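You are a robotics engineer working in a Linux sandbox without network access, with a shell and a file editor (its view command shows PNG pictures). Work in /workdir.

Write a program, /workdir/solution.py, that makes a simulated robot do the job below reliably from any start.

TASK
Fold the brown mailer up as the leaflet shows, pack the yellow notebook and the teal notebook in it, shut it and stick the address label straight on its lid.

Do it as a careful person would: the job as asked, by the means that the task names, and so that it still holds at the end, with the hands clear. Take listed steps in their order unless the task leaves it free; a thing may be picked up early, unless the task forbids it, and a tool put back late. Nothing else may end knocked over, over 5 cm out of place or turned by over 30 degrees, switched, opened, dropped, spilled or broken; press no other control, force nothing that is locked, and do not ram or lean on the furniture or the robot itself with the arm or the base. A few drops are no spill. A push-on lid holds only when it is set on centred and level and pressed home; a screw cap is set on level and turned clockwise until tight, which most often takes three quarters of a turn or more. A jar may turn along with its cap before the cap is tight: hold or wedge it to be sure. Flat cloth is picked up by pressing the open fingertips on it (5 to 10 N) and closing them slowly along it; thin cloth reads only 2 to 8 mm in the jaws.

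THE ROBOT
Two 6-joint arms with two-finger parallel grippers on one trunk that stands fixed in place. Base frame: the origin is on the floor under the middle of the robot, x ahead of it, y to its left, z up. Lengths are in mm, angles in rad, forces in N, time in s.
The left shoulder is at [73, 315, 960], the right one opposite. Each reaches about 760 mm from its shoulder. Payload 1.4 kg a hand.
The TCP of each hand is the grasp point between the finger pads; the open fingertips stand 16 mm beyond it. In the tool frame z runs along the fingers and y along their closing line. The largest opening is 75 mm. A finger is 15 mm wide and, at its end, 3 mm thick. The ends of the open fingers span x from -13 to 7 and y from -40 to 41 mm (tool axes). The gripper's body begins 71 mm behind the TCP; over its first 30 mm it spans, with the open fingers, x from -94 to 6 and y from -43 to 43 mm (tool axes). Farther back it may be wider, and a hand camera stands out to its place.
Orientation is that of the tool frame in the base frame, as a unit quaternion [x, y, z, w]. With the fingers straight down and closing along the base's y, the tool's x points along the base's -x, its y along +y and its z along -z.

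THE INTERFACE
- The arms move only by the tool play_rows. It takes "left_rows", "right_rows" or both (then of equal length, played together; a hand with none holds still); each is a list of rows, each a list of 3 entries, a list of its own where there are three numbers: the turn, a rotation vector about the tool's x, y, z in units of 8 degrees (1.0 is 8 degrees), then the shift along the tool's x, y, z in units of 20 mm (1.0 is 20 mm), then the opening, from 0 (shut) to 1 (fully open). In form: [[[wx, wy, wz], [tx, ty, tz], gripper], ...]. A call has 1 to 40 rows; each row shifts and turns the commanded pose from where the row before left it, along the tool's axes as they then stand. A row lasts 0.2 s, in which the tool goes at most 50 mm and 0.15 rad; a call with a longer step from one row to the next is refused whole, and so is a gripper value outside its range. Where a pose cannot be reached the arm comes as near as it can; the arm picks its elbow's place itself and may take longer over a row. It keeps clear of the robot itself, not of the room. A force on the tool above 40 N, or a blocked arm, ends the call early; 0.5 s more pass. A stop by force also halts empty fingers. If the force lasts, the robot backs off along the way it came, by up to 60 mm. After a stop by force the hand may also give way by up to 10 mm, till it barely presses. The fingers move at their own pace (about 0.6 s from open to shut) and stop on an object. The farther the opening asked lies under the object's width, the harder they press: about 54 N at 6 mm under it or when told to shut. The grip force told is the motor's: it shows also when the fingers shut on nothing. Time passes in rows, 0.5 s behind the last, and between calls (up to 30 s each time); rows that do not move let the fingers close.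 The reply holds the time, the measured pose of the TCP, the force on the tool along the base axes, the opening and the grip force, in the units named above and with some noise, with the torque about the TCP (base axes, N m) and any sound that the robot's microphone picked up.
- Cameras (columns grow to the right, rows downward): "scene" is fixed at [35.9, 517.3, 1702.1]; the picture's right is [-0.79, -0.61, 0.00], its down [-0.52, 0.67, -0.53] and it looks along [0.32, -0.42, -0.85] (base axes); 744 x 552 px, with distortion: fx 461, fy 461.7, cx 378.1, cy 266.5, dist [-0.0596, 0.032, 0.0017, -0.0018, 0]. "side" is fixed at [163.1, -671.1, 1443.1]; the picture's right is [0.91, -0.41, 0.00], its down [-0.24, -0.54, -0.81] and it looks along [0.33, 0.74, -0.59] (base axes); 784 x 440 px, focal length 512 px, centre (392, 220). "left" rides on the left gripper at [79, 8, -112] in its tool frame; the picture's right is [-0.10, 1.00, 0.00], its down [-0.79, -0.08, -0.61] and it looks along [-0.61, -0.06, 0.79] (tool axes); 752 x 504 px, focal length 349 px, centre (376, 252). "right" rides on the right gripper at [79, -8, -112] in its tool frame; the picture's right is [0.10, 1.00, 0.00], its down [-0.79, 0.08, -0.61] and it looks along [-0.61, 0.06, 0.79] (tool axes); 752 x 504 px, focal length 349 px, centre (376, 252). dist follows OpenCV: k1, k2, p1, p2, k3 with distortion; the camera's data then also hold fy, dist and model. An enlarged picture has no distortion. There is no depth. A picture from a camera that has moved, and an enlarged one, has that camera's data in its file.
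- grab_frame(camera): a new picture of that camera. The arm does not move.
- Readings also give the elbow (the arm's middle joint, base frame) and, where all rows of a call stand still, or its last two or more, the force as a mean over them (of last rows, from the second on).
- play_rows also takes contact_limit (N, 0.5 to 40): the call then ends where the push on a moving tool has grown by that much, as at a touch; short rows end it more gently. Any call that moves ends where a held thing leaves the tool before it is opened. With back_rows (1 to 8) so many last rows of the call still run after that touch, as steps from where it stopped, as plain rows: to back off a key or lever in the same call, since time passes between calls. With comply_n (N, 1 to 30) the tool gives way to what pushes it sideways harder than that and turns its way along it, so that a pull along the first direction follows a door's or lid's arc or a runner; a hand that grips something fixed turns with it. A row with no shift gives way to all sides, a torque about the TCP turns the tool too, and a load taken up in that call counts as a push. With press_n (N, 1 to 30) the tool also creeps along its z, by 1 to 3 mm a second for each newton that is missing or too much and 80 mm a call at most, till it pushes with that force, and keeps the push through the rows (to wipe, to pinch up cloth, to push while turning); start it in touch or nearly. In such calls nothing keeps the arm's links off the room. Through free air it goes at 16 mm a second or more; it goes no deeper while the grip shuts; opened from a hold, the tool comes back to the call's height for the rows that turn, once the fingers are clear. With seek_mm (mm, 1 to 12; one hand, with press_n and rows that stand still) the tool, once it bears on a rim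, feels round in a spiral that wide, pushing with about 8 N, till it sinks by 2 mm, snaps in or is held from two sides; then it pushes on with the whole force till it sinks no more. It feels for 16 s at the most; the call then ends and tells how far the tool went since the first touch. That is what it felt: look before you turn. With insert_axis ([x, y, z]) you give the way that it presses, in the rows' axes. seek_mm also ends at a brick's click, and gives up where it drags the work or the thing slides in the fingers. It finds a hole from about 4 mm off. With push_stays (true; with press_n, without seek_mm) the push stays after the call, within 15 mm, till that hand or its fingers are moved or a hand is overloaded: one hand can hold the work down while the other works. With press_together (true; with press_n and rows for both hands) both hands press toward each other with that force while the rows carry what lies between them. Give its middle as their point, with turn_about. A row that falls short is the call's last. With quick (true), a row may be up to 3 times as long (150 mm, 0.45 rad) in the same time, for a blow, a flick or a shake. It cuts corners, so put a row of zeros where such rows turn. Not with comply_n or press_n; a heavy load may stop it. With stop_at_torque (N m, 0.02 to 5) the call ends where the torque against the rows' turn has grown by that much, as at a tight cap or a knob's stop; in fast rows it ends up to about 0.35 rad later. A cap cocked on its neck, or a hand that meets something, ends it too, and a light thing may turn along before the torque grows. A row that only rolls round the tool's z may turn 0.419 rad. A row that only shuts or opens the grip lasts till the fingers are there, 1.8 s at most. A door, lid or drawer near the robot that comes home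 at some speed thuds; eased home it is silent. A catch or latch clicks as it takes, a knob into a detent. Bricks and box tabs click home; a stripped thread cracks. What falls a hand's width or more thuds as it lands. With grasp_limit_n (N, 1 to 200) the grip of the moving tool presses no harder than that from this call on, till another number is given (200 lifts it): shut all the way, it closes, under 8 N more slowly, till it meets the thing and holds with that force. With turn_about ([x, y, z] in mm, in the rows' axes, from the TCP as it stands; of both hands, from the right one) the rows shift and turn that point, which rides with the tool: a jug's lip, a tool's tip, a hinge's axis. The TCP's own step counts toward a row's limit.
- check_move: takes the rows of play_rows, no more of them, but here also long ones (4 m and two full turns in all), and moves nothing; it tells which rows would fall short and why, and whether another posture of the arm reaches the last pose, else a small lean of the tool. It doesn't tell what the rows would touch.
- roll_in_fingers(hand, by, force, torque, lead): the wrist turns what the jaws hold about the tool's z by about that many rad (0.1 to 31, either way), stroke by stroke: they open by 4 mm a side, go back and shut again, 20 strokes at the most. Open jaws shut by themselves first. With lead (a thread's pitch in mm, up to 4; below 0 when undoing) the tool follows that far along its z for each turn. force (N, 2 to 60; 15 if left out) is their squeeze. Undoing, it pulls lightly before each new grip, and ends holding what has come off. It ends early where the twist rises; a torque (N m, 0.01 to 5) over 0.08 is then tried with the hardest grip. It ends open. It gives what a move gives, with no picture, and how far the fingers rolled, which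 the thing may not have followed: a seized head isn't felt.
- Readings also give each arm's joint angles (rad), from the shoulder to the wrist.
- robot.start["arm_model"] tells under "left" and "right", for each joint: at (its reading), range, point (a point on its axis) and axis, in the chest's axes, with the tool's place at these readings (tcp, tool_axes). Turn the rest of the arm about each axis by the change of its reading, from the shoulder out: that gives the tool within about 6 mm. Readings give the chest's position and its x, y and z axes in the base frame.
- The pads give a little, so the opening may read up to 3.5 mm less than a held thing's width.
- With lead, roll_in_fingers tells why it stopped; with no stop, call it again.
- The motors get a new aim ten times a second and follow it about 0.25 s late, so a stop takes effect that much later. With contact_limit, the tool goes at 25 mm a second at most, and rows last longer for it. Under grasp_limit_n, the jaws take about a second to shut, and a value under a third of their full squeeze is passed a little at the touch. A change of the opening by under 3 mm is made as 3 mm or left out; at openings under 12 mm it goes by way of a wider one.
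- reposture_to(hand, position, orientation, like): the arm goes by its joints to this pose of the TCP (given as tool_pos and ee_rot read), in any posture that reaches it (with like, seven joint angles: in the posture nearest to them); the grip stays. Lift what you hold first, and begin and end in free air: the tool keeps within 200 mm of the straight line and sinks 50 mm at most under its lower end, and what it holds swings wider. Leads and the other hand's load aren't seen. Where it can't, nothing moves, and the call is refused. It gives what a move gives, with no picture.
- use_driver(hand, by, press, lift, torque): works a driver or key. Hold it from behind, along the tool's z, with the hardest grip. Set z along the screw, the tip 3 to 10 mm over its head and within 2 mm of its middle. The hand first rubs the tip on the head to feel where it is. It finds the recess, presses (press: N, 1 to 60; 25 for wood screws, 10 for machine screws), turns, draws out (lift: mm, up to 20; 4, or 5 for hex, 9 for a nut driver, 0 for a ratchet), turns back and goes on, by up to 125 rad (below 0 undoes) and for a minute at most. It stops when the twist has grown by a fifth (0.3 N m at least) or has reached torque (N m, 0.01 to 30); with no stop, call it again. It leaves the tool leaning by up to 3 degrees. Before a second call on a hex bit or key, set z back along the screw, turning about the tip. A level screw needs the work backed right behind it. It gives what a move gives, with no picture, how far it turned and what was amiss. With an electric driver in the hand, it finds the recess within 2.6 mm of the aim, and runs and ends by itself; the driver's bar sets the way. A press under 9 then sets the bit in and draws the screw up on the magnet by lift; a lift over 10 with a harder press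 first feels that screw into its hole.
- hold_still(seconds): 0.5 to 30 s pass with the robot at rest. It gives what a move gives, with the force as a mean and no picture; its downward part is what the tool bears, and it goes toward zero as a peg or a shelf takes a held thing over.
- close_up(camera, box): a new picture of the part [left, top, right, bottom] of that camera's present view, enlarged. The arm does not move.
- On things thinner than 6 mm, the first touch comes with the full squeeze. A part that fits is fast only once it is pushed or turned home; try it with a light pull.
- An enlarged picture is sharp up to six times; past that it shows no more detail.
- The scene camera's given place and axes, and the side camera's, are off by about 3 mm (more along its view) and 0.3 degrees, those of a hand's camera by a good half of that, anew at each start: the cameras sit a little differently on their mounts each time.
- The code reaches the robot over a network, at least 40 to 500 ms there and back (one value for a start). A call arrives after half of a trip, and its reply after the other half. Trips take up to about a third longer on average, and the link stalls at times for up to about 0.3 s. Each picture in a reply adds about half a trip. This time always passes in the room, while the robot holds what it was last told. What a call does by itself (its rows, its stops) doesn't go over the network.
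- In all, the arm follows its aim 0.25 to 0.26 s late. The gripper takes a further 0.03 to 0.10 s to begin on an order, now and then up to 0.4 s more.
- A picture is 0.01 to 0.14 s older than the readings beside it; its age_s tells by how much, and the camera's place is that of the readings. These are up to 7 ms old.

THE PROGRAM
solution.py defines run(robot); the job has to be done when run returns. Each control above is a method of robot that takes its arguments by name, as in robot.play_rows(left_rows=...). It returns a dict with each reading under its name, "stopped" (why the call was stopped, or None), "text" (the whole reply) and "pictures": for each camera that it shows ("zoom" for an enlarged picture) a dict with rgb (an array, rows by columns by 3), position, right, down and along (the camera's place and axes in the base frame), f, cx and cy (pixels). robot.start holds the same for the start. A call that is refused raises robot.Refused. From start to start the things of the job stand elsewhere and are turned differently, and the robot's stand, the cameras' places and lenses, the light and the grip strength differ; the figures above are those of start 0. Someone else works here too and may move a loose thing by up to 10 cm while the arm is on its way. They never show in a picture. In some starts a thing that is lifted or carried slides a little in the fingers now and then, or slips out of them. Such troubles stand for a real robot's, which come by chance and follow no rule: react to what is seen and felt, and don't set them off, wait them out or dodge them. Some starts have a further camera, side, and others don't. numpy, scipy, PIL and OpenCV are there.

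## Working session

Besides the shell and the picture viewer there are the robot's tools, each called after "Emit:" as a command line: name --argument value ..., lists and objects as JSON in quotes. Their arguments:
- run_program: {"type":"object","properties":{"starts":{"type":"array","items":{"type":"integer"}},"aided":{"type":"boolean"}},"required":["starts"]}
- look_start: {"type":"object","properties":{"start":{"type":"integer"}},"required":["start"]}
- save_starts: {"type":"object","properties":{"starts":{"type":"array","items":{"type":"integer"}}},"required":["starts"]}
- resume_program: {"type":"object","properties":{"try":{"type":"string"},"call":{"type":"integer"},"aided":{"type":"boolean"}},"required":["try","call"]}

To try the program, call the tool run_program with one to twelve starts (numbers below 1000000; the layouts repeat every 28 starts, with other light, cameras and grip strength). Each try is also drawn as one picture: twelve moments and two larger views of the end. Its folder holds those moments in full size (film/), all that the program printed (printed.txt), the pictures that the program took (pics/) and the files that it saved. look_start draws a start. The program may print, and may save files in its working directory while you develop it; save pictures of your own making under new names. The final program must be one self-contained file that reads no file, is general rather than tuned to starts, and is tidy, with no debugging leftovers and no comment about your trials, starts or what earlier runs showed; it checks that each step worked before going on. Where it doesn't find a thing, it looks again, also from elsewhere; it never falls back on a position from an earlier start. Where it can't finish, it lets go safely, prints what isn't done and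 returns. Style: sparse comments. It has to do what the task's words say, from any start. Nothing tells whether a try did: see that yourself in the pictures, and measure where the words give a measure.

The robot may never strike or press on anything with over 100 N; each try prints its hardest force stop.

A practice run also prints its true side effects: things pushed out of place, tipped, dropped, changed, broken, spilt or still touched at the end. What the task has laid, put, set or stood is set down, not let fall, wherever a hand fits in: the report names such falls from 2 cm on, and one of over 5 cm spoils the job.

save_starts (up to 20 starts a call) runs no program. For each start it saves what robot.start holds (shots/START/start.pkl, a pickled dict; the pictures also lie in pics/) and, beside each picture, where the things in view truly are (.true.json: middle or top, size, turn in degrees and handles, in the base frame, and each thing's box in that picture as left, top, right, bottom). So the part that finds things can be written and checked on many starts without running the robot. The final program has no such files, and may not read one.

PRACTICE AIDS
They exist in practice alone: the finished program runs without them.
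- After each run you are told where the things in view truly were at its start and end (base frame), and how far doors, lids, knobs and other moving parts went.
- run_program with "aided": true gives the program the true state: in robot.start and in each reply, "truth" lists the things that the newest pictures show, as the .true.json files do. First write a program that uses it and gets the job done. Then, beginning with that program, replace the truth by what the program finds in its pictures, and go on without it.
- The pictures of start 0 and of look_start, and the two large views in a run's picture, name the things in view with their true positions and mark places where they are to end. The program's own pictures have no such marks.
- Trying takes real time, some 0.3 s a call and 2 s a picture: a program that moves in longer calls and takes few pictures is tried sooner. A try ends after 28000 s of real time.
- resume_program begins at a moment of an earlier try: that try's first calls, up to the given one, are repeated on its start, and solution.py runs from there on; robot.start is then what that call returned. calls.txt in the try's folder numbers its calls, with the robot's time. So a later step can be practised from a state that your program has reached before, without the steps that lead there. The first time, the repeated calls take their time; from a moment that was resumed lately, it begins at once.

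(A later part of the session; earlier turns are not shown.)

```bash
cd /workdir && cat job.py
```

```text
class Job(Folder):
    """Packs, shuts and labels the folded mailer, and leads through all steps."""
    # The front fingertip's y and height, the hand's lean and its opening, as a notebook is let down along that finger.
    RUNGS = ((8, 54.5, 40, 14), (3.5, 53, 36, 30), (-15.5, 35.5, 24, 50), (-22, 23, 22, 58), (-26, 7, 20, 62), (-39, 7, 11, 62), (-39, 75, 11, 62))

    def __init__(self, robot):
        super().__init__(robot)
        self.packed, self.labelled, self.source = [], False, None

    def face(self, *stations):
        self.settle((0, -90, stations))

    def pack(self, colour):
        """Stands a notebook in the mailer and lowers it along the front finger."""
        rig, floor = self.rig, 1.5 + 8 * len(self.packed)
        side = 1 if self.holder[1, 3] > 0 else -1
        hand, arm = HANDS[side < 0], rig[HANDS[side < 0]]
        grip = lambda slant: at(tool(0, slant, 180), [0, 0, 23])
        leaning = lambda slant, y, rise: station(self.frame(side), pose(rot(X * np.radians(40)), [0, y, floor + 3 + rise]) @ up(47) @ grip(slant))
        rung = lambda slant, y, z, lean, width: station(self.frame(side), at(rot(X * np.radians(lean)) @ tool(0, slant, 180), [0, y, floor + z], TIP - width / 2 * Y), width / 75)
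        self.face(([hand], leaning(20, 45, 60)), ([hand], rung(20, *self.RUNGS[4])))
        self.find_holder()
        book = self.holder @ pose(rot(Z * np.pi * (self.holder[0, 0] < 0)), SLOTS[colour]) @ np.diag([1., side, 1, 1])
        taking = lambda slant, rise: station(up(rise) @ book, grip(slant), 0.45)
        self.stock(colour)
        card = self.card('floor')
        make = lambda slant: [(s, card) for s in (taking(slant, 105), taking(slant, 0), leaning(slant, 45, 60))] + [(rung(slant, *r), []) for r in self.RUNGS[2:6]]
        _, (slant,) = rig.either(make, [20], [25], [hand])
        self.stock()
        rig.travel(hand, *taking(slant, 50)[:2])
        rig.go(hand, taking(slant, 0), rest=2)
        rig.jaws(hand, 0, grasp_limit_n=40)
        self.note('gripped ' + self.told(colour), hand)  #DEV
        self.stock(colour)
        self.source = taking(slant, 0)[0]
        arm.load = [(BOOK, inv(self.source) @ self.holder @ pose(None, SLOTS[colour]))]
        self.check_grip(hand)
        rig.go(hand, taking(slant, 30)[0], taking(slant, 105)[0], step=15)
        self.check_grip(hand)
        rig.travel(hand, leaning(slant, 45, 60)[0], 0)
        self.note('above ' + self.told(colour), hand)  #DEV
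        self.check_grip(hand)
        rig.go(hand, leaning(slant, 50, 6), leaning(slant, 56, 0), rest=2)
        arm.load = []
        for r in self.RUNGS:
            rig.go(hand, rung(slant, *r), step=8, grasp_limit_n=200)
            self.note(f'rung {r[0]} ' + self.told(colour), hand)  #DEV
        self.waiting.remove(colour)
        marks = patch(colour, 1, np.linspace(-40, 40, 7), np.linspace(-5, 30, 5), floor + 8.5)
        seen = likeness([self.eyes.regard(hand, self.B, marks)], marks, self.B)
        print('packed', colour, seen)  #DEV
        if seen < 0.4:
            raise Stuck(f'the {colour} notebook does not show in the mailer')
        self.packed.append(colour)

    def check_grip(self, hand):
        if not 3.5 < self.rig[hand].width < 12:
            raise Stuck('the notebook is not in the fingers')

    def clasp(self, side, name, point, heading, opening, back=0, **angles):
        """The station with a panel between the jaws; heading is the fingers' direction in the flat blank."""
        P = panel_poses(np.eye(4), {**self.seen_from(side), **angles})[name]
        way = rot(Z * np.radians(heading))
        return station(self.frame(side), P @ at(aim(way @ X, way @ Y), np.array([*point, 0]) - back * way @ X), opening)

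    def pin(self, side, stations):
        """The hand from the other side presses on the notebooks."""
        hand = HANDS[side > 0]
        self.face(*[([hand], s) for s in stations()], ([other(hand)], self.press(side, 'lid')))
        self.rig.park(hand)
        card = self.card('floor', back=self.angles['back'])
        self.hold_down(other(hand), side, 'lid', [(self.rig.bodies(hand, s), card) for s in stations()])

    def twist(self, hand, name, way, most):
        """Takes a flap of the lid between the jaws and turns it in."""
        rig, start = self.rig, self.angles[name]
        rig.travel(hand, way(start, 0.6, 45)[0], 0.6)
        self.expect(**{name: (0, 0.54 * most, 80)})
        rig.go(hand, way(start, 0.6), rest=2)
        rig.jaws(hand, 0, grasp_limit_n=45)
        self.note('gripped', hand)  #DEV
        rig.go(hand, *[way(angle, 0) for angle in np.linspace(start, most, 9)], rest=12)
        self.note('twisted', hand)  #DEV
        rig.go(hand, *[way(angle, 0) for angle in np.linspace(most, 0.57 * most, 4)])
        rig.jaws(hand, 0.35, grasp_limit_n=200)
        rig.go(hand, way(0.57 * most, 0.35, 45))

    def nip(self, side, name, crease, outward, heading, leans, length, gap, force, outcome):
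        """Wipes a half-folded flap on toward the lid and squeezes it to a gap there, so that it springs back less."""
        rig, hand, turn = self.rig, HANDS[side > 0], rot(Z * np.radians(heading))
        P = panel_poses(np.eye(4), self.angles)['lid']

        def way(ahead, high, push=0, behind=2.0, lean=leans[-1]):
            R = rot(X * np.radians(max(0, lean - self.angles['lid']))) @ P[:3, :3] @ aim(turn @ X, turn @ Y)
            T = at(R, apply(P, np.r_[crease, ahead] + (high + 3) * outward), TIP - (ahead + behind) / 2 * Y * np.sign(R[1, 1]))
            return station(self.frame(side), T, (ahead + behind) / 75, -push * force * np.round(P[:3, :3] @ outward))

        def arc(angle, push, behind):
            _, high, ahead = length * radial(angle)[0] - 10 * radial(max(angle, leans[0] + 7))[0]
            return way(ahead, high + 2, push, behind, np.interp(angle, [60, 105], leans))

        start = min(self.angles[name], 95)
        T, opening, _ = arc(start, 0, 14)
        self.approach(hand, pose(None, 22 * self.frame(side)[:3, :3] @ P[:3, :3] @ outward) @ T, opening)
        self.expect(**{name: (30, outcome, 125)}, lid=tuple(self.angles['lid'] + np.array([-10, 0, 12])))
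        for part in (np.linspace(start, 105, 7), (118, 130, 142)):
            pushes = [min(1, (angle - start) / 15, 1.05 * radial(angle)[0][2] + (angle < 90)) for angle in part]
            rig.go(hand, *[arc(angle, push, np.interp(angle, [90, 105, 120], [14, 7, 2])) for angle, push in zip(part, pushes)], step=5, turn=0.08)
            self.note('arc', hand)  #DEV
        rig.go(hand, way(19, 4 - length, 0.45), way(19, -length, 0.2), step=4, rest=1)
        self.note('wiped', hand)  #DEV
        rig.go(hand, way(gap, -length, 0.1), step=2, grasp_limit_n=35)
        rig.wait(9)
        self.note('nipped', hand)  #DEV
        rig.go(hand, way(length + 9, -length + 4, 0, 4), step=4, grasp_limit_n=200)
        rig.go(hand, way(length + 9, 25, 0, 8))

    def fold_wing(self, side):
        hand, name = HANDS[side > 0], 'wing' + 'LR'[side > 0]
        way = lambda angle, *rest: self.clasp(side, 'wingR', (110, 192), 226, *rest, wingR=angle)
        self.pin(side, lambda: [way(112, 0), way(0, 0.6, 45)])
        if self.angles[name] < 45:
            self.twist(hand, name, way, 112)
            self.look([hand])
        if self.angles[name] >= 40:
            self.nip(side, name, (87.3, 182), X, 214, (0, 0), 39, 19, 4.5, 90)
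        self.lift(other(hand), 70)

    def fold_tuck(self):
        way = lambda angle, *rest: self.clasp(1, 'tuck', (25, 255), 232, *rest, tuck=angle, lid=np.interp(angle, [0, 50, 88], [self.angles['lid'], 7, -7]))
        self.pin(1, lambda: [way(88, 0), way(60, 0)])
        self.twist('right', 'tuck', way, 88)
        self.expect(lid=tuple(self.angles['lid'] + np.array([-12, -2, 8])))
        self.lift('left', 70)

    def nip_tuck(self):
        self.face(*[(['right'], self.clasp(1, 'tuck', (10, 255), 232, 0.5, tuck=angle)) for angle in (10, 60)])
        self.rig.park('left')
        self.nip(1, 'tuck', (10, 232), Y, 232, (60, 12), 43, 2, 6, 104)

    def shut_way(self, angle, force=0, rise=0):
        ridge = apply(panel_poses(np.eye(4), {**self.angles, 'lid': angle})['lid'], [5, 232, 0])
        behind, ahead = np.interp(angle, [5, 35, 55, 70], [4, 13, 20, 23]), np.interp(angle, [5, 35, 55, 70, 85], [24, 15, 8, 5, 14])
        low, opening = np.interp(angle, [5, 35, 55, 70, 80, 90], [5, 13, 11, 6.5, 2.5, -1.5]), (behind + ahead) / 75
        R = rot(X * np.radians(np.interp(angle, [5, 25], [10, 0]))) @ tool(180, np.interp(angle, [10, 70], [38, 20]), 0)
        return station(self.B, standing(R, ridge + [0, (behind - ahead) / 2, rise - low], opening), opening, -force * Z)

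    def shut(self):
        """Two fingertips astride the lid's front crease bear down on it, which doesn't push the mailer away."""
        rig, hand, way = self.rig, 'right', self.shut_way
        self.face(*[([hand], way(angle, 4)) for angle in (5, 45, 90)])
        rig.park('left')
        start = self.angles['lid']
        self.approach(hand, *way(start, 0, 30)[:2])
        self.expect(lid=(0, 90, 95))
        rig.go(hand, way(start), way(start, 4), step=8)
        for part in np.array_split(np.linspace(start, 92, 19)[1:], 6):
            rig.go(hand, *[way(angle, np.interp(angle, [25, 50], [4, 3])) for angle in part], step=6, rest=1)
            self.note(f'lid {part[-1]:.0f}', hand)  #DEV
        rig.go(hand, way(92, 6), way(92, 12), rest=5)
        rig.wait(8)
        self.note('pressed', hand)  #DEV
        rig.go(hand, way(92), way(92, 0, 15), way(92, 0, 70), step=6)

    def on_lid(self):
        return self.B @ pose(None, [0, 1.75, 49.5])

    def laying(self, grip, lay, height, back=0.0):
        """The tool pose that holds the label's near end over its place while the far end lies on the lid."""
        slide = 73.5 - np.sqrt(73.5 ** 2 - min(height, 73.5 * np.sin(np.radians(lay + 5))) ** 2)
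        return self.on_lid() @ pose(rot(-X * np.radians(lay)), [0, slide - back - 31, height]) @ grip

    def take_label(self, hand):
        """Takes the label by its overhang and peels it off; returns the grip on it and the slope at which to lay it."""
        rig, found = self.rig, []
        grip = lambda slant, camera: at(rot(Z * np.radians(slant)) @ aim(Y, camera * X), 0 * Z)
        taking = lambda G, pitch, bend, shift=0 * Z: self.feeder @ pose(None, [0, bend, 73.5] + shift) @ pose(rot(-X * np.radians(pitch))) @ pose(None, (-31 - bend) * Y) @ G
        mate = rig.bodies(other(hand), (rig.home(other(hand)), 1, 0 * Z))
        for camera in (-rig[hand].s, rig[hand].s):
            def make(pitch, slant, lay):
                G = grip(slant, camera)
                poses = [(taking(G, pitch, -31), 0.48), (taking(G, pitch, -31, -30 * Y), 0.48), (taking(G, pitch, -18, [0, -25, 45]), 0)]
                poses += [(self.laying(G, lay, *place), 0) for place in ((6, 0), (75, 0), (10, 30))]
                return [((T, opening, 0 * Z), mate, []) for T, opening in poses]

            found.append((*rig.fit(hand, make, [28, 15 * rig[hand].s, 33], [30, 30, 20]), camera))
            if found[-1][0] > 5:
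                break
        mark, (pitch, slant, lay), camera = max(found, key=lambda option: option[0])
        if mark == -np.inf:
            raise Stuck('there is no room to take the label')
        G = grip(slant, camera)
        rig.park(other(hand))
        rig.travel(hand, taking(G, pitch, -31, -30 * Y), 0.48, rest=3)
        view = self.eyes.shoot(hand)
        for edge in (4, 1.5):
            seen, self.feeder = polish([view], label_marks(edge), self.feeder, (edge / 2, edge / 4), 0.5)
        self.found('label near', self.feeder, [seen])  #DEV
        if seen < 0.15:
            self.feeder[2, 3] = TABLE + 1.5
            raise Stuck('the label is not where it was')
        rig.go(hand, taking(G, pitch, -31), step=8, rest=2)
        rig.go(hand, (taking(G, pitch, -18), 0.1), step=2, grasp_limit_n=25)
        rig.jaws(hand, 0)
        self.note('gripped ' + self.told_label(), hand)  #DEV
        self.source = taking(G, pitch, -18)
        rig.go(hand, *[taking(G, pitch, -18, shift) for shift in ([0, -8, 18], [0, -16, 42], [0, -21, 68])], step=5, rest=1)
        self.note('peeled ' + self.told_label(), hand)  #DEV
        rig[hand].load = [(LABEL, inv(G) @ pose(None, 31 * Y))]
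        return G, lay

    def measure_grip(self, hand, G):
        """The grip on the label as the other hand's camera sees it, against the lid."""
        arm = self.rig[hand]
        load, arm.load, T = arm.load, [], arm.true() @ inv(G) @ pose(None, 31 * Y)
        self.rig.things['label'] = [(LABEL, T)]
        try:
            view = self.eyes.regard(other(hand), T, label_marks(3, 1.5), normal=unit(Z - 0.6 * Y))
        finally:
            arm.load = load
            del self.rig.things['label']
        for edge in (8, 4, 1.5):
            seen, T = polish([view], label_marks(edge, 1.5, 'white'), T, (edge / 2, edge / 4))
        self.found('label held', T, [seen])  #DEV
        if seen < 0.35:
            raise Stuck('the label is not in the fingers')
        return pose(None, 31 * Y) @ inv(T) @ arm.true()

    def label(self):
        rig = self.rig
        hand = HANDS[int(self.feeder[1, 3] < 0)]
        side, helper = -rig[hand].s, other(hand)
        pressing = lambda force: lambda x: station(self.on_lid() @ np.diag([side, 1., 1, 1]), standing(tool(*x[2:]), [*x[:2], 0]), 0, -force * Z)
        self.face(([helper], pressing(6)([-5, 18, 0, 25, 300])), ([hand], (self.laying(at(aim(Y, side * X), 0 * Z), 40, 6), 0, 0 * Z)))
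        self.find_feeder()
        G, lay = self.take_label(hand)
        rig.travel(hand, self.laying(G, lay, 73.5 * np.sin(np.radians(lay + 5)) + 22), 0, rest=3, pace=0.6)
        self.note('above ' + self.told_label(), hand)  #DEV
        G = self.measure_grip(hand, G)
        way = lambda height, back=0, opening=0: (self.laying(G, lay, height, back), opening, 0 * Z)
        mates = [(rig.bodies(hand, s), []) for s in (way(5), way(70), way(12, 0, 0.25), way(12, 35, 0.25))]
        self.hold(helper, pressing(7), [-58, 0, 0, 25, 300], [8, 25, 60, 15, 60], mates)
        self.expect(lid=(20, 90, 95))
        rig[hand].load = []
        for height in (55, 35, 20, 5):
            rig.go(hand, way(height), step=5, rest=1)
            self.note(f'down {height} ' + self.told_label(), hand)  #DEV
        self.lift(helper, 30)
        self.hold(helper, pressing(6), [-5, 18, 0, 25, 300], [8, 8, 60, 15, 60], mates[:1] + mates[2:])
        rig.go(hand, way(9, 0, 0.2), rest=3, grasp_limit_n=200)
        rig.go(hand, way(9, 35, 0.2), step=3, rest=1)
        self.note('let go ' + self.told_label(), hand, helper)  #DEV
        rig.park(hand)
        self.lift(helper, 30)
        self.smooth_label(helper, side)

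    def smooth_label(self, hand, side):
        """Dabs the label down row by row, since wiping would drag the mailer along, and checks where it is."""
        rig, lid = self.rig, self.on_lid()
        way = lambda lean, y, rise=0, force=0: station(lid @ np.diag([side, 1., 1, 1]), standing(tool(90, lean, 270), [0, y, rise], 0.45), 0.45, -force * Z)
        _, (lean,) = rig.either(lambda lean: [(way(lean, y, 0, 6), []) for y in (36, -36)], [15], [25], [hand])
        rig.travel(hand, *way(lean, 36, 20)[:2])
        rig.go(hand, *[way(lean, y, *moment) for y in np.linspace(36, -36, 8) for moment in ((6, 0), (0, 0), (0, 7), (0, 7), (0, 0), (6, 0))], step=8)
        self.note('dabbed ' + self.told_label(), hand)  #DEV
        self.lift(hand)
        self.look([hand])
        T = self.on_lid()
        view = self.eyes.regard(hand, T, label_marks(3, 1.5))
        for edge in (10, 5, 1.5):
            seen, T = polish([view], label_marks(edge, 1.5, 'white'), T, (edge / 2, edge / 4))
        off = inv(self.on_lid()) @ T
        self.found('label stuck', T, [seen, *off[:2, 3], np.degrees(yaw_of(off))])  #DEV
        self.labelled = seen > 0.5
        if self.labelled and (np.hypot(*off[:2, 3]) > 12 or abs(yaw_of(off)) > 0.14):
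            print('Not done well: the label is off the middle of the lid, or askew.')

    def let_go(self):
        """After a mishap: puts back what a hand holds, opens the fingers and lifts both hands."""
        rig = self.rig
        for hand, arm in rig.arms.items():
            with contextlib.suppress(Stuck):
                if arm.load and (arm.width > 3.5 or arm.load[0][0] is LABEL):
                    if np.linalg.norm((arm.true() - self.source)[:3, 3]) > 20:
                        rig.travel(hand, up(105) @ self.source)
                    rig.go(hand, self.source, step=8)
            arm.load, arm.tip = [], TIP
            with contextlib.suppress(Stuck):
                rig.go(hand, (arm.true(), min(1, max(arm.grip, arm.width / 75 + 0.2)), 0 * Z), rest=2, grasp_limit_n=200)
                if arm.true()[2, 3] < TABLE + 210:
                    self.lift(hand, 70)
        if self.holder is not None:
            self.stock()

    def step(self, what, done, move, *numbers):
        """Makes a move, looks at what came of it, and makes it again until it has worked."""
        for attempt in range(5):
            if done():
                return
            self.wary = not attempt
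            self.begin(what, attempt)  #DEV
            try:
                move(*numbers)
            except Stuck as trouble:
                print(f'Trying again to {what}: {trouble}.')
                self.let_go()
            with contextlib.suppress(Stuck):
                self.rig.clear()
            if self.rig.floor == TABLE:
                self.look()
        if not done():
            raise Stuck(f'could not {what}')

    def steps(self):
        past = lambda name, angle: lambda: self.angles[name] > angle or self.angles['lid'] > 60
        yield 'find the things', lambda: self.rig.floor == TABLE, self.survey
        yield 'lift the front wall', past('front', 12), self.pry_front
        yield 'fold the back wall', past('back', 76), self.fold_back
        yield 'fold the front wall', past('front', 76), self.fold_front
        for side in (1, -1):
            yield 'fold a side wall', lambda: 'LR'[side > 0] in self.locked, self.fold_side, side
        for colour in SLOTS:
            yield f'pack the {colour} notebook', lambda: colour not in self.waiting, self.pack, colour
        for side in (-1, 1):
            yield 'fold a wing of the lid', past('wing' + 'LR'[side > 0], 85), self.fold_wing, side
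        yield 'bend the tuck flap', past('tuck', 35), self.fold_tuck
        yield 'fold the tuck flap', past('tuck', 97), self.nip_tuck
        yield 'shut the lid', lambda: self.angles['lid'] > 85, self.shut
        yield 'stick the label on', lambda: self.labelled, self.label
        yield 'shut the lid', lambda: self.angles['lid'] > 85, self.shut


def run(robot):
    job = Job(robot)
    try:
        for step in job.steps():
            job.step(*step)
    except (Stuck, robot.Refused) as trouble:
        print(f'Not done, nor what comes after it: {trouble}.')
        job.let_go()
    with contextlib.suppress(Stuck):
        job.rig.clear()
```

```bash
cd /workdir && cat arm.py solid.py
```

```text
class Arm(Chain):
    """An arm with a model of how its true pose differs from its readings."""
    MASS = np.array([0, 1.47, 0.98, 0.47, 0.4, 0.65])
    CENTRES = np.array([[0, 0, 0], [20, 0, 132], [142, 0, 318], [285, 0, 270], [265, 0, 240], [262, 0, 175.]])
    FLEX = np.radians([0, 0.07, 0.08, 0.38, 0.9, 0])
    PLAY = np.radians([0.135, 0.02, 0, 0, 0, 0.035])
    STIFF = np.array([80, 80, 80, 10, 10, 10.])
    DRAG = np.radians([0.17, 0.35, 0.25, 0.15, 0.2, 0.22])
    SIGMA = np.r_[np.radians([1.2, 1, 1, 2.5, 2.5, 2.5, 1.2, 1.2, 0.01]), 6, 6, 4, np.radians([0.15] * 3), 2, 2, 2]

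    def __init__(self, hand, reading):
        super().__init__(hand)
        self.hand = hand
        self.errors = np.zeros(18)
        self.way = np.zeros(6)
        self.q = None
        self.update(reading)
        self.cmd, self.grip, self.push, self.lead = self.read.copy(), 1.0, np.zeros(3), np.zeros(6)
        self.goal, self.load, self.tip, self.unsure = None, [], TIP, False
        s = self.s
        self.mount = pose(aim([-0.6087, -0.0609 * s, 0.7911], [-0.0995 * s, 0.995, 0]), [79.1, 7.9 * s, -112.5])

    def update(self, reading):
        h = self.hand
        q = np.delete(reading[h + '_joint angles'], 2)
        self.read = self.fk(q)
        self.width = reading[h + '_gripper_width']
        if self.q is not None:
            self.way = np.clip(self.way + (q - self.q) / 0.003, -1, 1)
        self.q = q

    def sag(self, q):
        links = np.array(self.links(q))
        R, t = links[:, :3, :3], links[:, :3, 3]
        at = np.einsum('nij,nj->ni', R, self.points) + t
        centres = np.einsum('nij,nj->ni', R, self.base + self.CENTRES) + t
        mass = np.cumsum(self.MASS[::-1])[::-1]
        moment = np.cumsum((centres * self.MASS[:, None])[::-1], 0)[::-1] - mass[:, None] * at
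        return self.FLEX * 9.81e-3 * (np.cross(moment, -Z) * np.einsum('nij,nj->ni', R, self.axes)).sum(1)

    def stand(self, errors):
        return nudge(pose(None, self.base), errors[6:12]) @ pose(None, -self.base)

    def loaded(self):
        return self.q + self.sag(self.q) - self.PLAY * self.way

    def true(self, q=None, errors=None):
        """The tool's true pose for loaded joint angles (the present ones if none are given)."""
        e = self.errors if errors is None else errors
        return self.stand(e) @ self.fk((self.loaded() if q is None else q) + e[:6])

    def bent(self):
        """The tool's true pose while it bears on something."""
        return self.true(self.loaded() - self.FLEX * self.STIFF * (self.ik(self.cmd)[0] - self.q - self.DRAG * self.way))

    def camera(self, q=None, errors=None):
        return nudge(self.true(q, errors) @ self.mount, (self.errors if errors is None else errors)[12:])

    def joints_for(self, T):
        q = self.ik(inv(self.stand(self.errors)) @ T)[0] - self.errors[:6]
        return q - self.sag(q)

    def command(self, q, push, lead):
        """The pose to command so that the joints come to q while the fingertips push with a force."""
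        q = q + self.DRAG * lead
        if push.any():
            links = self.links(q)
            tip = apply(links[-1] @ self.tool, self.tip)
            torque = [np.cross(T[:3, :3] @ a, tip - apply(T, p)) @ push / 1000 for T, a, p in zip(links, self.axes, self.points)]
            q = q + (1 / self.STIFF + self.FLEX) * torque
        return self.fk(q)

    def slack(self, T):
        T = inv(self.stand(self.errors)) @ T
        q, over = self.ik(T)
        q = q - self.errors[:6]
        return min(np.min(q - self.LO), np.min(self.HI - q), q[2] - 0.55, -over / 100 + 0.5)


class Rig:
    """Moves both arms along paths of true poses."""

    def __init__(self, robot):
        self.robot, self.reply, self.clicks = robot, robot.start, 0
        self.arms = {h: Arm(h, robot.start) for h in HANDS}

    def __getitem__(self, hand):
        return self.arms[hand]

    def send(self, aims, **options):
        """aims: per hand, one (commanded pose, opening) for each row."""
        while all(aims.values()):
            rows = {}
            for h, seq in aims.items():
                arm, rows[h + '_rows'] = self[h], []
                for T, g in seq[:40]:
                    D = inv(arm.cmd) @ T
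                    rows[h + '_rows'].append([(rotvec(D[:3, :3]) / np.radians(8)).tolist(), (D[:3, 3] / 20).tolist(), float(g)])
                    arm.cmd, arm.grip = T, g
            idle = {h: arm.read for h, arm in self.arms.items() if h not in aims}
            self.take(self.robot.play_rows(**rows, **options))
            stop = self.reply['stopped']
            if not stop:
                aims = {h: seq[40:] for h, seq in aims.items()}
                continue
            told = {h: (arm.cmd, arm.grip) for h, arm in self.arms.items()}
            for h, arm in self.arms.items():
                arm.cmd, arm.unsure = idle.get(h, arm.read).copy(), arm.unsure or h in aims
            row = re.search(r'row (\d+)', stop)
            if row and 'left the tool' in stop and not any(arm.load for arm in self.arms.values()):
                aims = self.resumed({h: seq[min(int(row[1]), len(seq)) - 1:] for h, seq in aims.items()}, told)
                continue
            for arm in self.arms.values():
                arm.goal, arm.push = None, np.zeros(3)
            raise Stuck(stop)

    def resumed(self, rest, told):
        """A stop sets both hands' commands to where they are; these aims lead back and go on."""
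        count, steps = len(next(iter(rest.values()))), 1
        rest = {h: rest.get(h, [told[h]] * count) for h in HANDS}
        for h, arm in self.arms.items():
            D = inv(arm.cmd) @ rest[h][0][0]
            steps = max(steps, int(max(np.linalg.norm(D[:3, 3]) / 25, np.linalg.norm(rotvec(D[:3, :3])) / 0.1)) + 1)
        return {h: [(blend(self[h].cmd, seq[0][0], k / steps), seq[0][1]) for k in range(1, steps)] + seq for h, seq in rest.items()}

    def take(self, reply):
        self.reply = reply
        self.clicks += str(reply.get('heard')).count('click')
        for arm in self.arms.values():
            arm.update(reply)

    def drive(self, plans, rest=0, **options):
        """plans: per hand, one (joint angles, opening, push) for each row."""
        aims = {}
        for h, plan in plans.items():
            arm, aims[h] = self[h], []
            before = arm.q
            for q, opening, push in plan:
                arm.lead = np.clip(arm.lead + (q - before) / 0.003, -1, 1)
                aims[h].append((arm.command(q, push, arm.lead), opening))
                before, arm.push = q, push
            aims[h] += aims[h][-1:] * rest
        self.send(aims, **options)

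    def follow(self, paths, step=12.0, turn=0.1, rest=0, **options):
        """paths: per hand, equally many stations (true pose[, opening[, push]]); the way between them is straight."""
        now = {h: (self[h].true() if self[h].goal is None else self[h].goal, self[h].grip, self[h].push) for h in paths}
        plans = {h: [] for h in paths}
        for stations in zip(*paths.values()):
            goal = {}
            for h, s in zip(paths, stations):
                s = (s if isinstance(s, tuple) else (s,)) + (None, None)
                goal[h] = tuple(old if new is None else np.asarray(new, float) for old, new in zip(now[h], s))
            n = 1
            for h in paths:
                D = inv(now[h][0]) @ goal[h][0]
                n = max(n, np.linalg.norm(D[:3, 3]) / step, np.linalg.norm(rotvec(D[:3, :3])) / turn,
                        np.linalg.norm((goal[h][2] - now[h][2]) / [1.4, 1.4, 3.5]))
            n = int(np.ceil(n - 1e-3))
            for h in paths:
                (A, ga, fa), (B, gb, fb) = now[h], goal[h]
                plans[h] += [(self[h].joints_for(blend(A, B, s)), ga + (gb - ga) * s, fa + (fb - fa) * s) for s in np.arange(1, n + 1) / n]
            now = goal
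        for h in paths:
            self[h].goal = now[h][0]
        self.drive(plans, rest, **options)

    def go(self, hand, *stations, **options):
        self.follow({hand: stations}, **options)

    def jaws(self, hand, opening, **options):
        self.send({hand: [(self[hand].cmd, opening)]}, **options)

    def wait(self, seconds):
        self.take(self.robot.hold_still(seconds=seconds))


class Solid:
    """A convex body: its faces, and points along its edges."""

    def __init__(self, corners, step=9.0):
        corners = np.asarray(corners, float)
        hull = ConvexHull(corners)
        self.corners = corners[hull.vertices]
        self.faces = np.unique(np.round(hull.equations, 4), axis=0)
        points = [self.corners]
        for i, (tri, near) in enumerate(zip(hull.simplices, hull.neighbors)):
            for k, j in enumerate(near):
                if j > i and hull.equations[i, :3] @ hull.equations[j, :3] < 0.999:
                    a, b = corners[np.delete(tri, k)]
                    points.append(np.linspace(a, b, int(np.linalg.norm(b - a) / step) + 2)[1:-1])
        self.points = np.vstack(points)
        self.centre = (corners.min(0) + corners.max(0)) / 2
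        self.radius = np.linalg.norm(corners - self.centre, axis=1).max()

    def distance(self, P):
        return (P @ self.faces[:, :3].T + self.faces[:, 3]).max(-1)


def block(xs, ys, zs, step=14.0):
    return Solid([(x, y, z) for x in xs for y in ys for z in zs], step)


def drum(a, b, r):
    a, b = np.array(a, float), np.array(b, float)
    u = unit(np.cross(b - a, [0.3, 0.5, 0.8]))
    v = np.cross(unit(b - a), u)
    return Solid([p + r * (u * np.cos(t) + v * np.sin(t)) for p in (a, b) for t in np.arange(10) * np.pi / 5], 25)


def _finger(s):
    cuts = [(16, -6, 3.0), (-12, -31, 6.5), (-45, -64, 20.5), (-56, -93, 23.5), (-70, -93, 23.5)]
    return [Solid([(x, s * y, z) for z, x0, t in pair for x in (x0, 6.5) for y in (0, t)], 5 + 3 * i)
            for i, pair in enumerate(zip(cuts, cuts[1:]))]


FINGERS = {s: _finger(s) for s in (1, -1)}
PALM = [block((-94, 6.5), (-43, 43), (-92, -64)), drum((-44, 0, -92), (-44, 0, -200), 31), block((-94, -70), (-15, 15), (-111, -92))]
CAMERA = {s: [block((70, 101), (8 * s - 13, 8 * s + 13), (-139, -106)), block((-16, 72), (8 * s - 6, 8 * s + 6), (-131, -119))] for s in (1, -1)}
WRIST = [drum((280, 0, 250), (358, 0, 250), 36), drum((265, -38, 324), (265, 38, 324), 36), block((265, 345), (-32, 32), (260, 345), 25)]
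FOREARM = block((10, 250), (-32, 32), (285, 358), 25)
UPPER_ARM = [block((-15, 55), (-35, 35), (0, 264), 40), drum((20, -64, 264), (20, 64, 264), 58), drum((20, -55, 0), (20, 55, 0), 60)]


def hand_solids(arm, T, opening, q=None, whole=False):
    """The hand at true pose T, with its wrist and forearm, as (solid, pose) pairs."""
    parts = [(f, T @ pose(None, [0, s * 37.5 * opening, 0])) for s in (1, -1) for f in FINGERS[s]]
    parts += [(p, T) for p in PALM + CAMERA[arm.s]]
    links = arm.links(arm.ik(T)[0] if q is None else q)
    at = pose(None, arm.base)
    parts += [(w, links[3] @ at) for w in WRIST] + [(FOREARM, links[2] @ at)]
    return parts + [(u, links[1] @ at) for u in UPPER_ARM if whole]


def gap(first, second, far=40.0):
    """About the least distance between two sets of (solid, pose); far if it is more than that."""
    if not first or not second:
        return far
    ca, cb = (np.array([T[:3, :3] @ s.centre + T[:3, 3] for s, T in parts]) for parts in (first, second))
    apart = np.linalg.norm(ca[:, None] - cb, axis=2) - np.add.outer([s.radius for s, _ in first], [s.radius for s, _ in second])
    for k in np.argsort(apart, axis=None):
        i, j = divmod(k, len(second))
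        if apart[i, j] >= far:
            break
        (a, A), (b, B) = first[i], second[j]
        D = inv(B) @ A
        far = min(far, b.distance(apply(D, a.points)).min(), a.distance(apply(inv(D), b.points)).min())
    return far


def corners(parts):
    return np.vstack([apply(T, solid.corners) for solid, T in parts])


def lowest(parts):
    return corners(parts)[:, 2].min()


CARD = {k: Solid([p + d * Z for p in v[3] for d in (-1.5, 1.5)], 6) for k, v in PANELS.items()}


def card_solids(B, angles, skip=()):
    return [(CARD[k], T) for k, T in panel_poses(B, angles).items() if k not in skip]


STAND = [(block((-100, 160), (-420, 420), (833, 893), 30), np.eye(4))]
```

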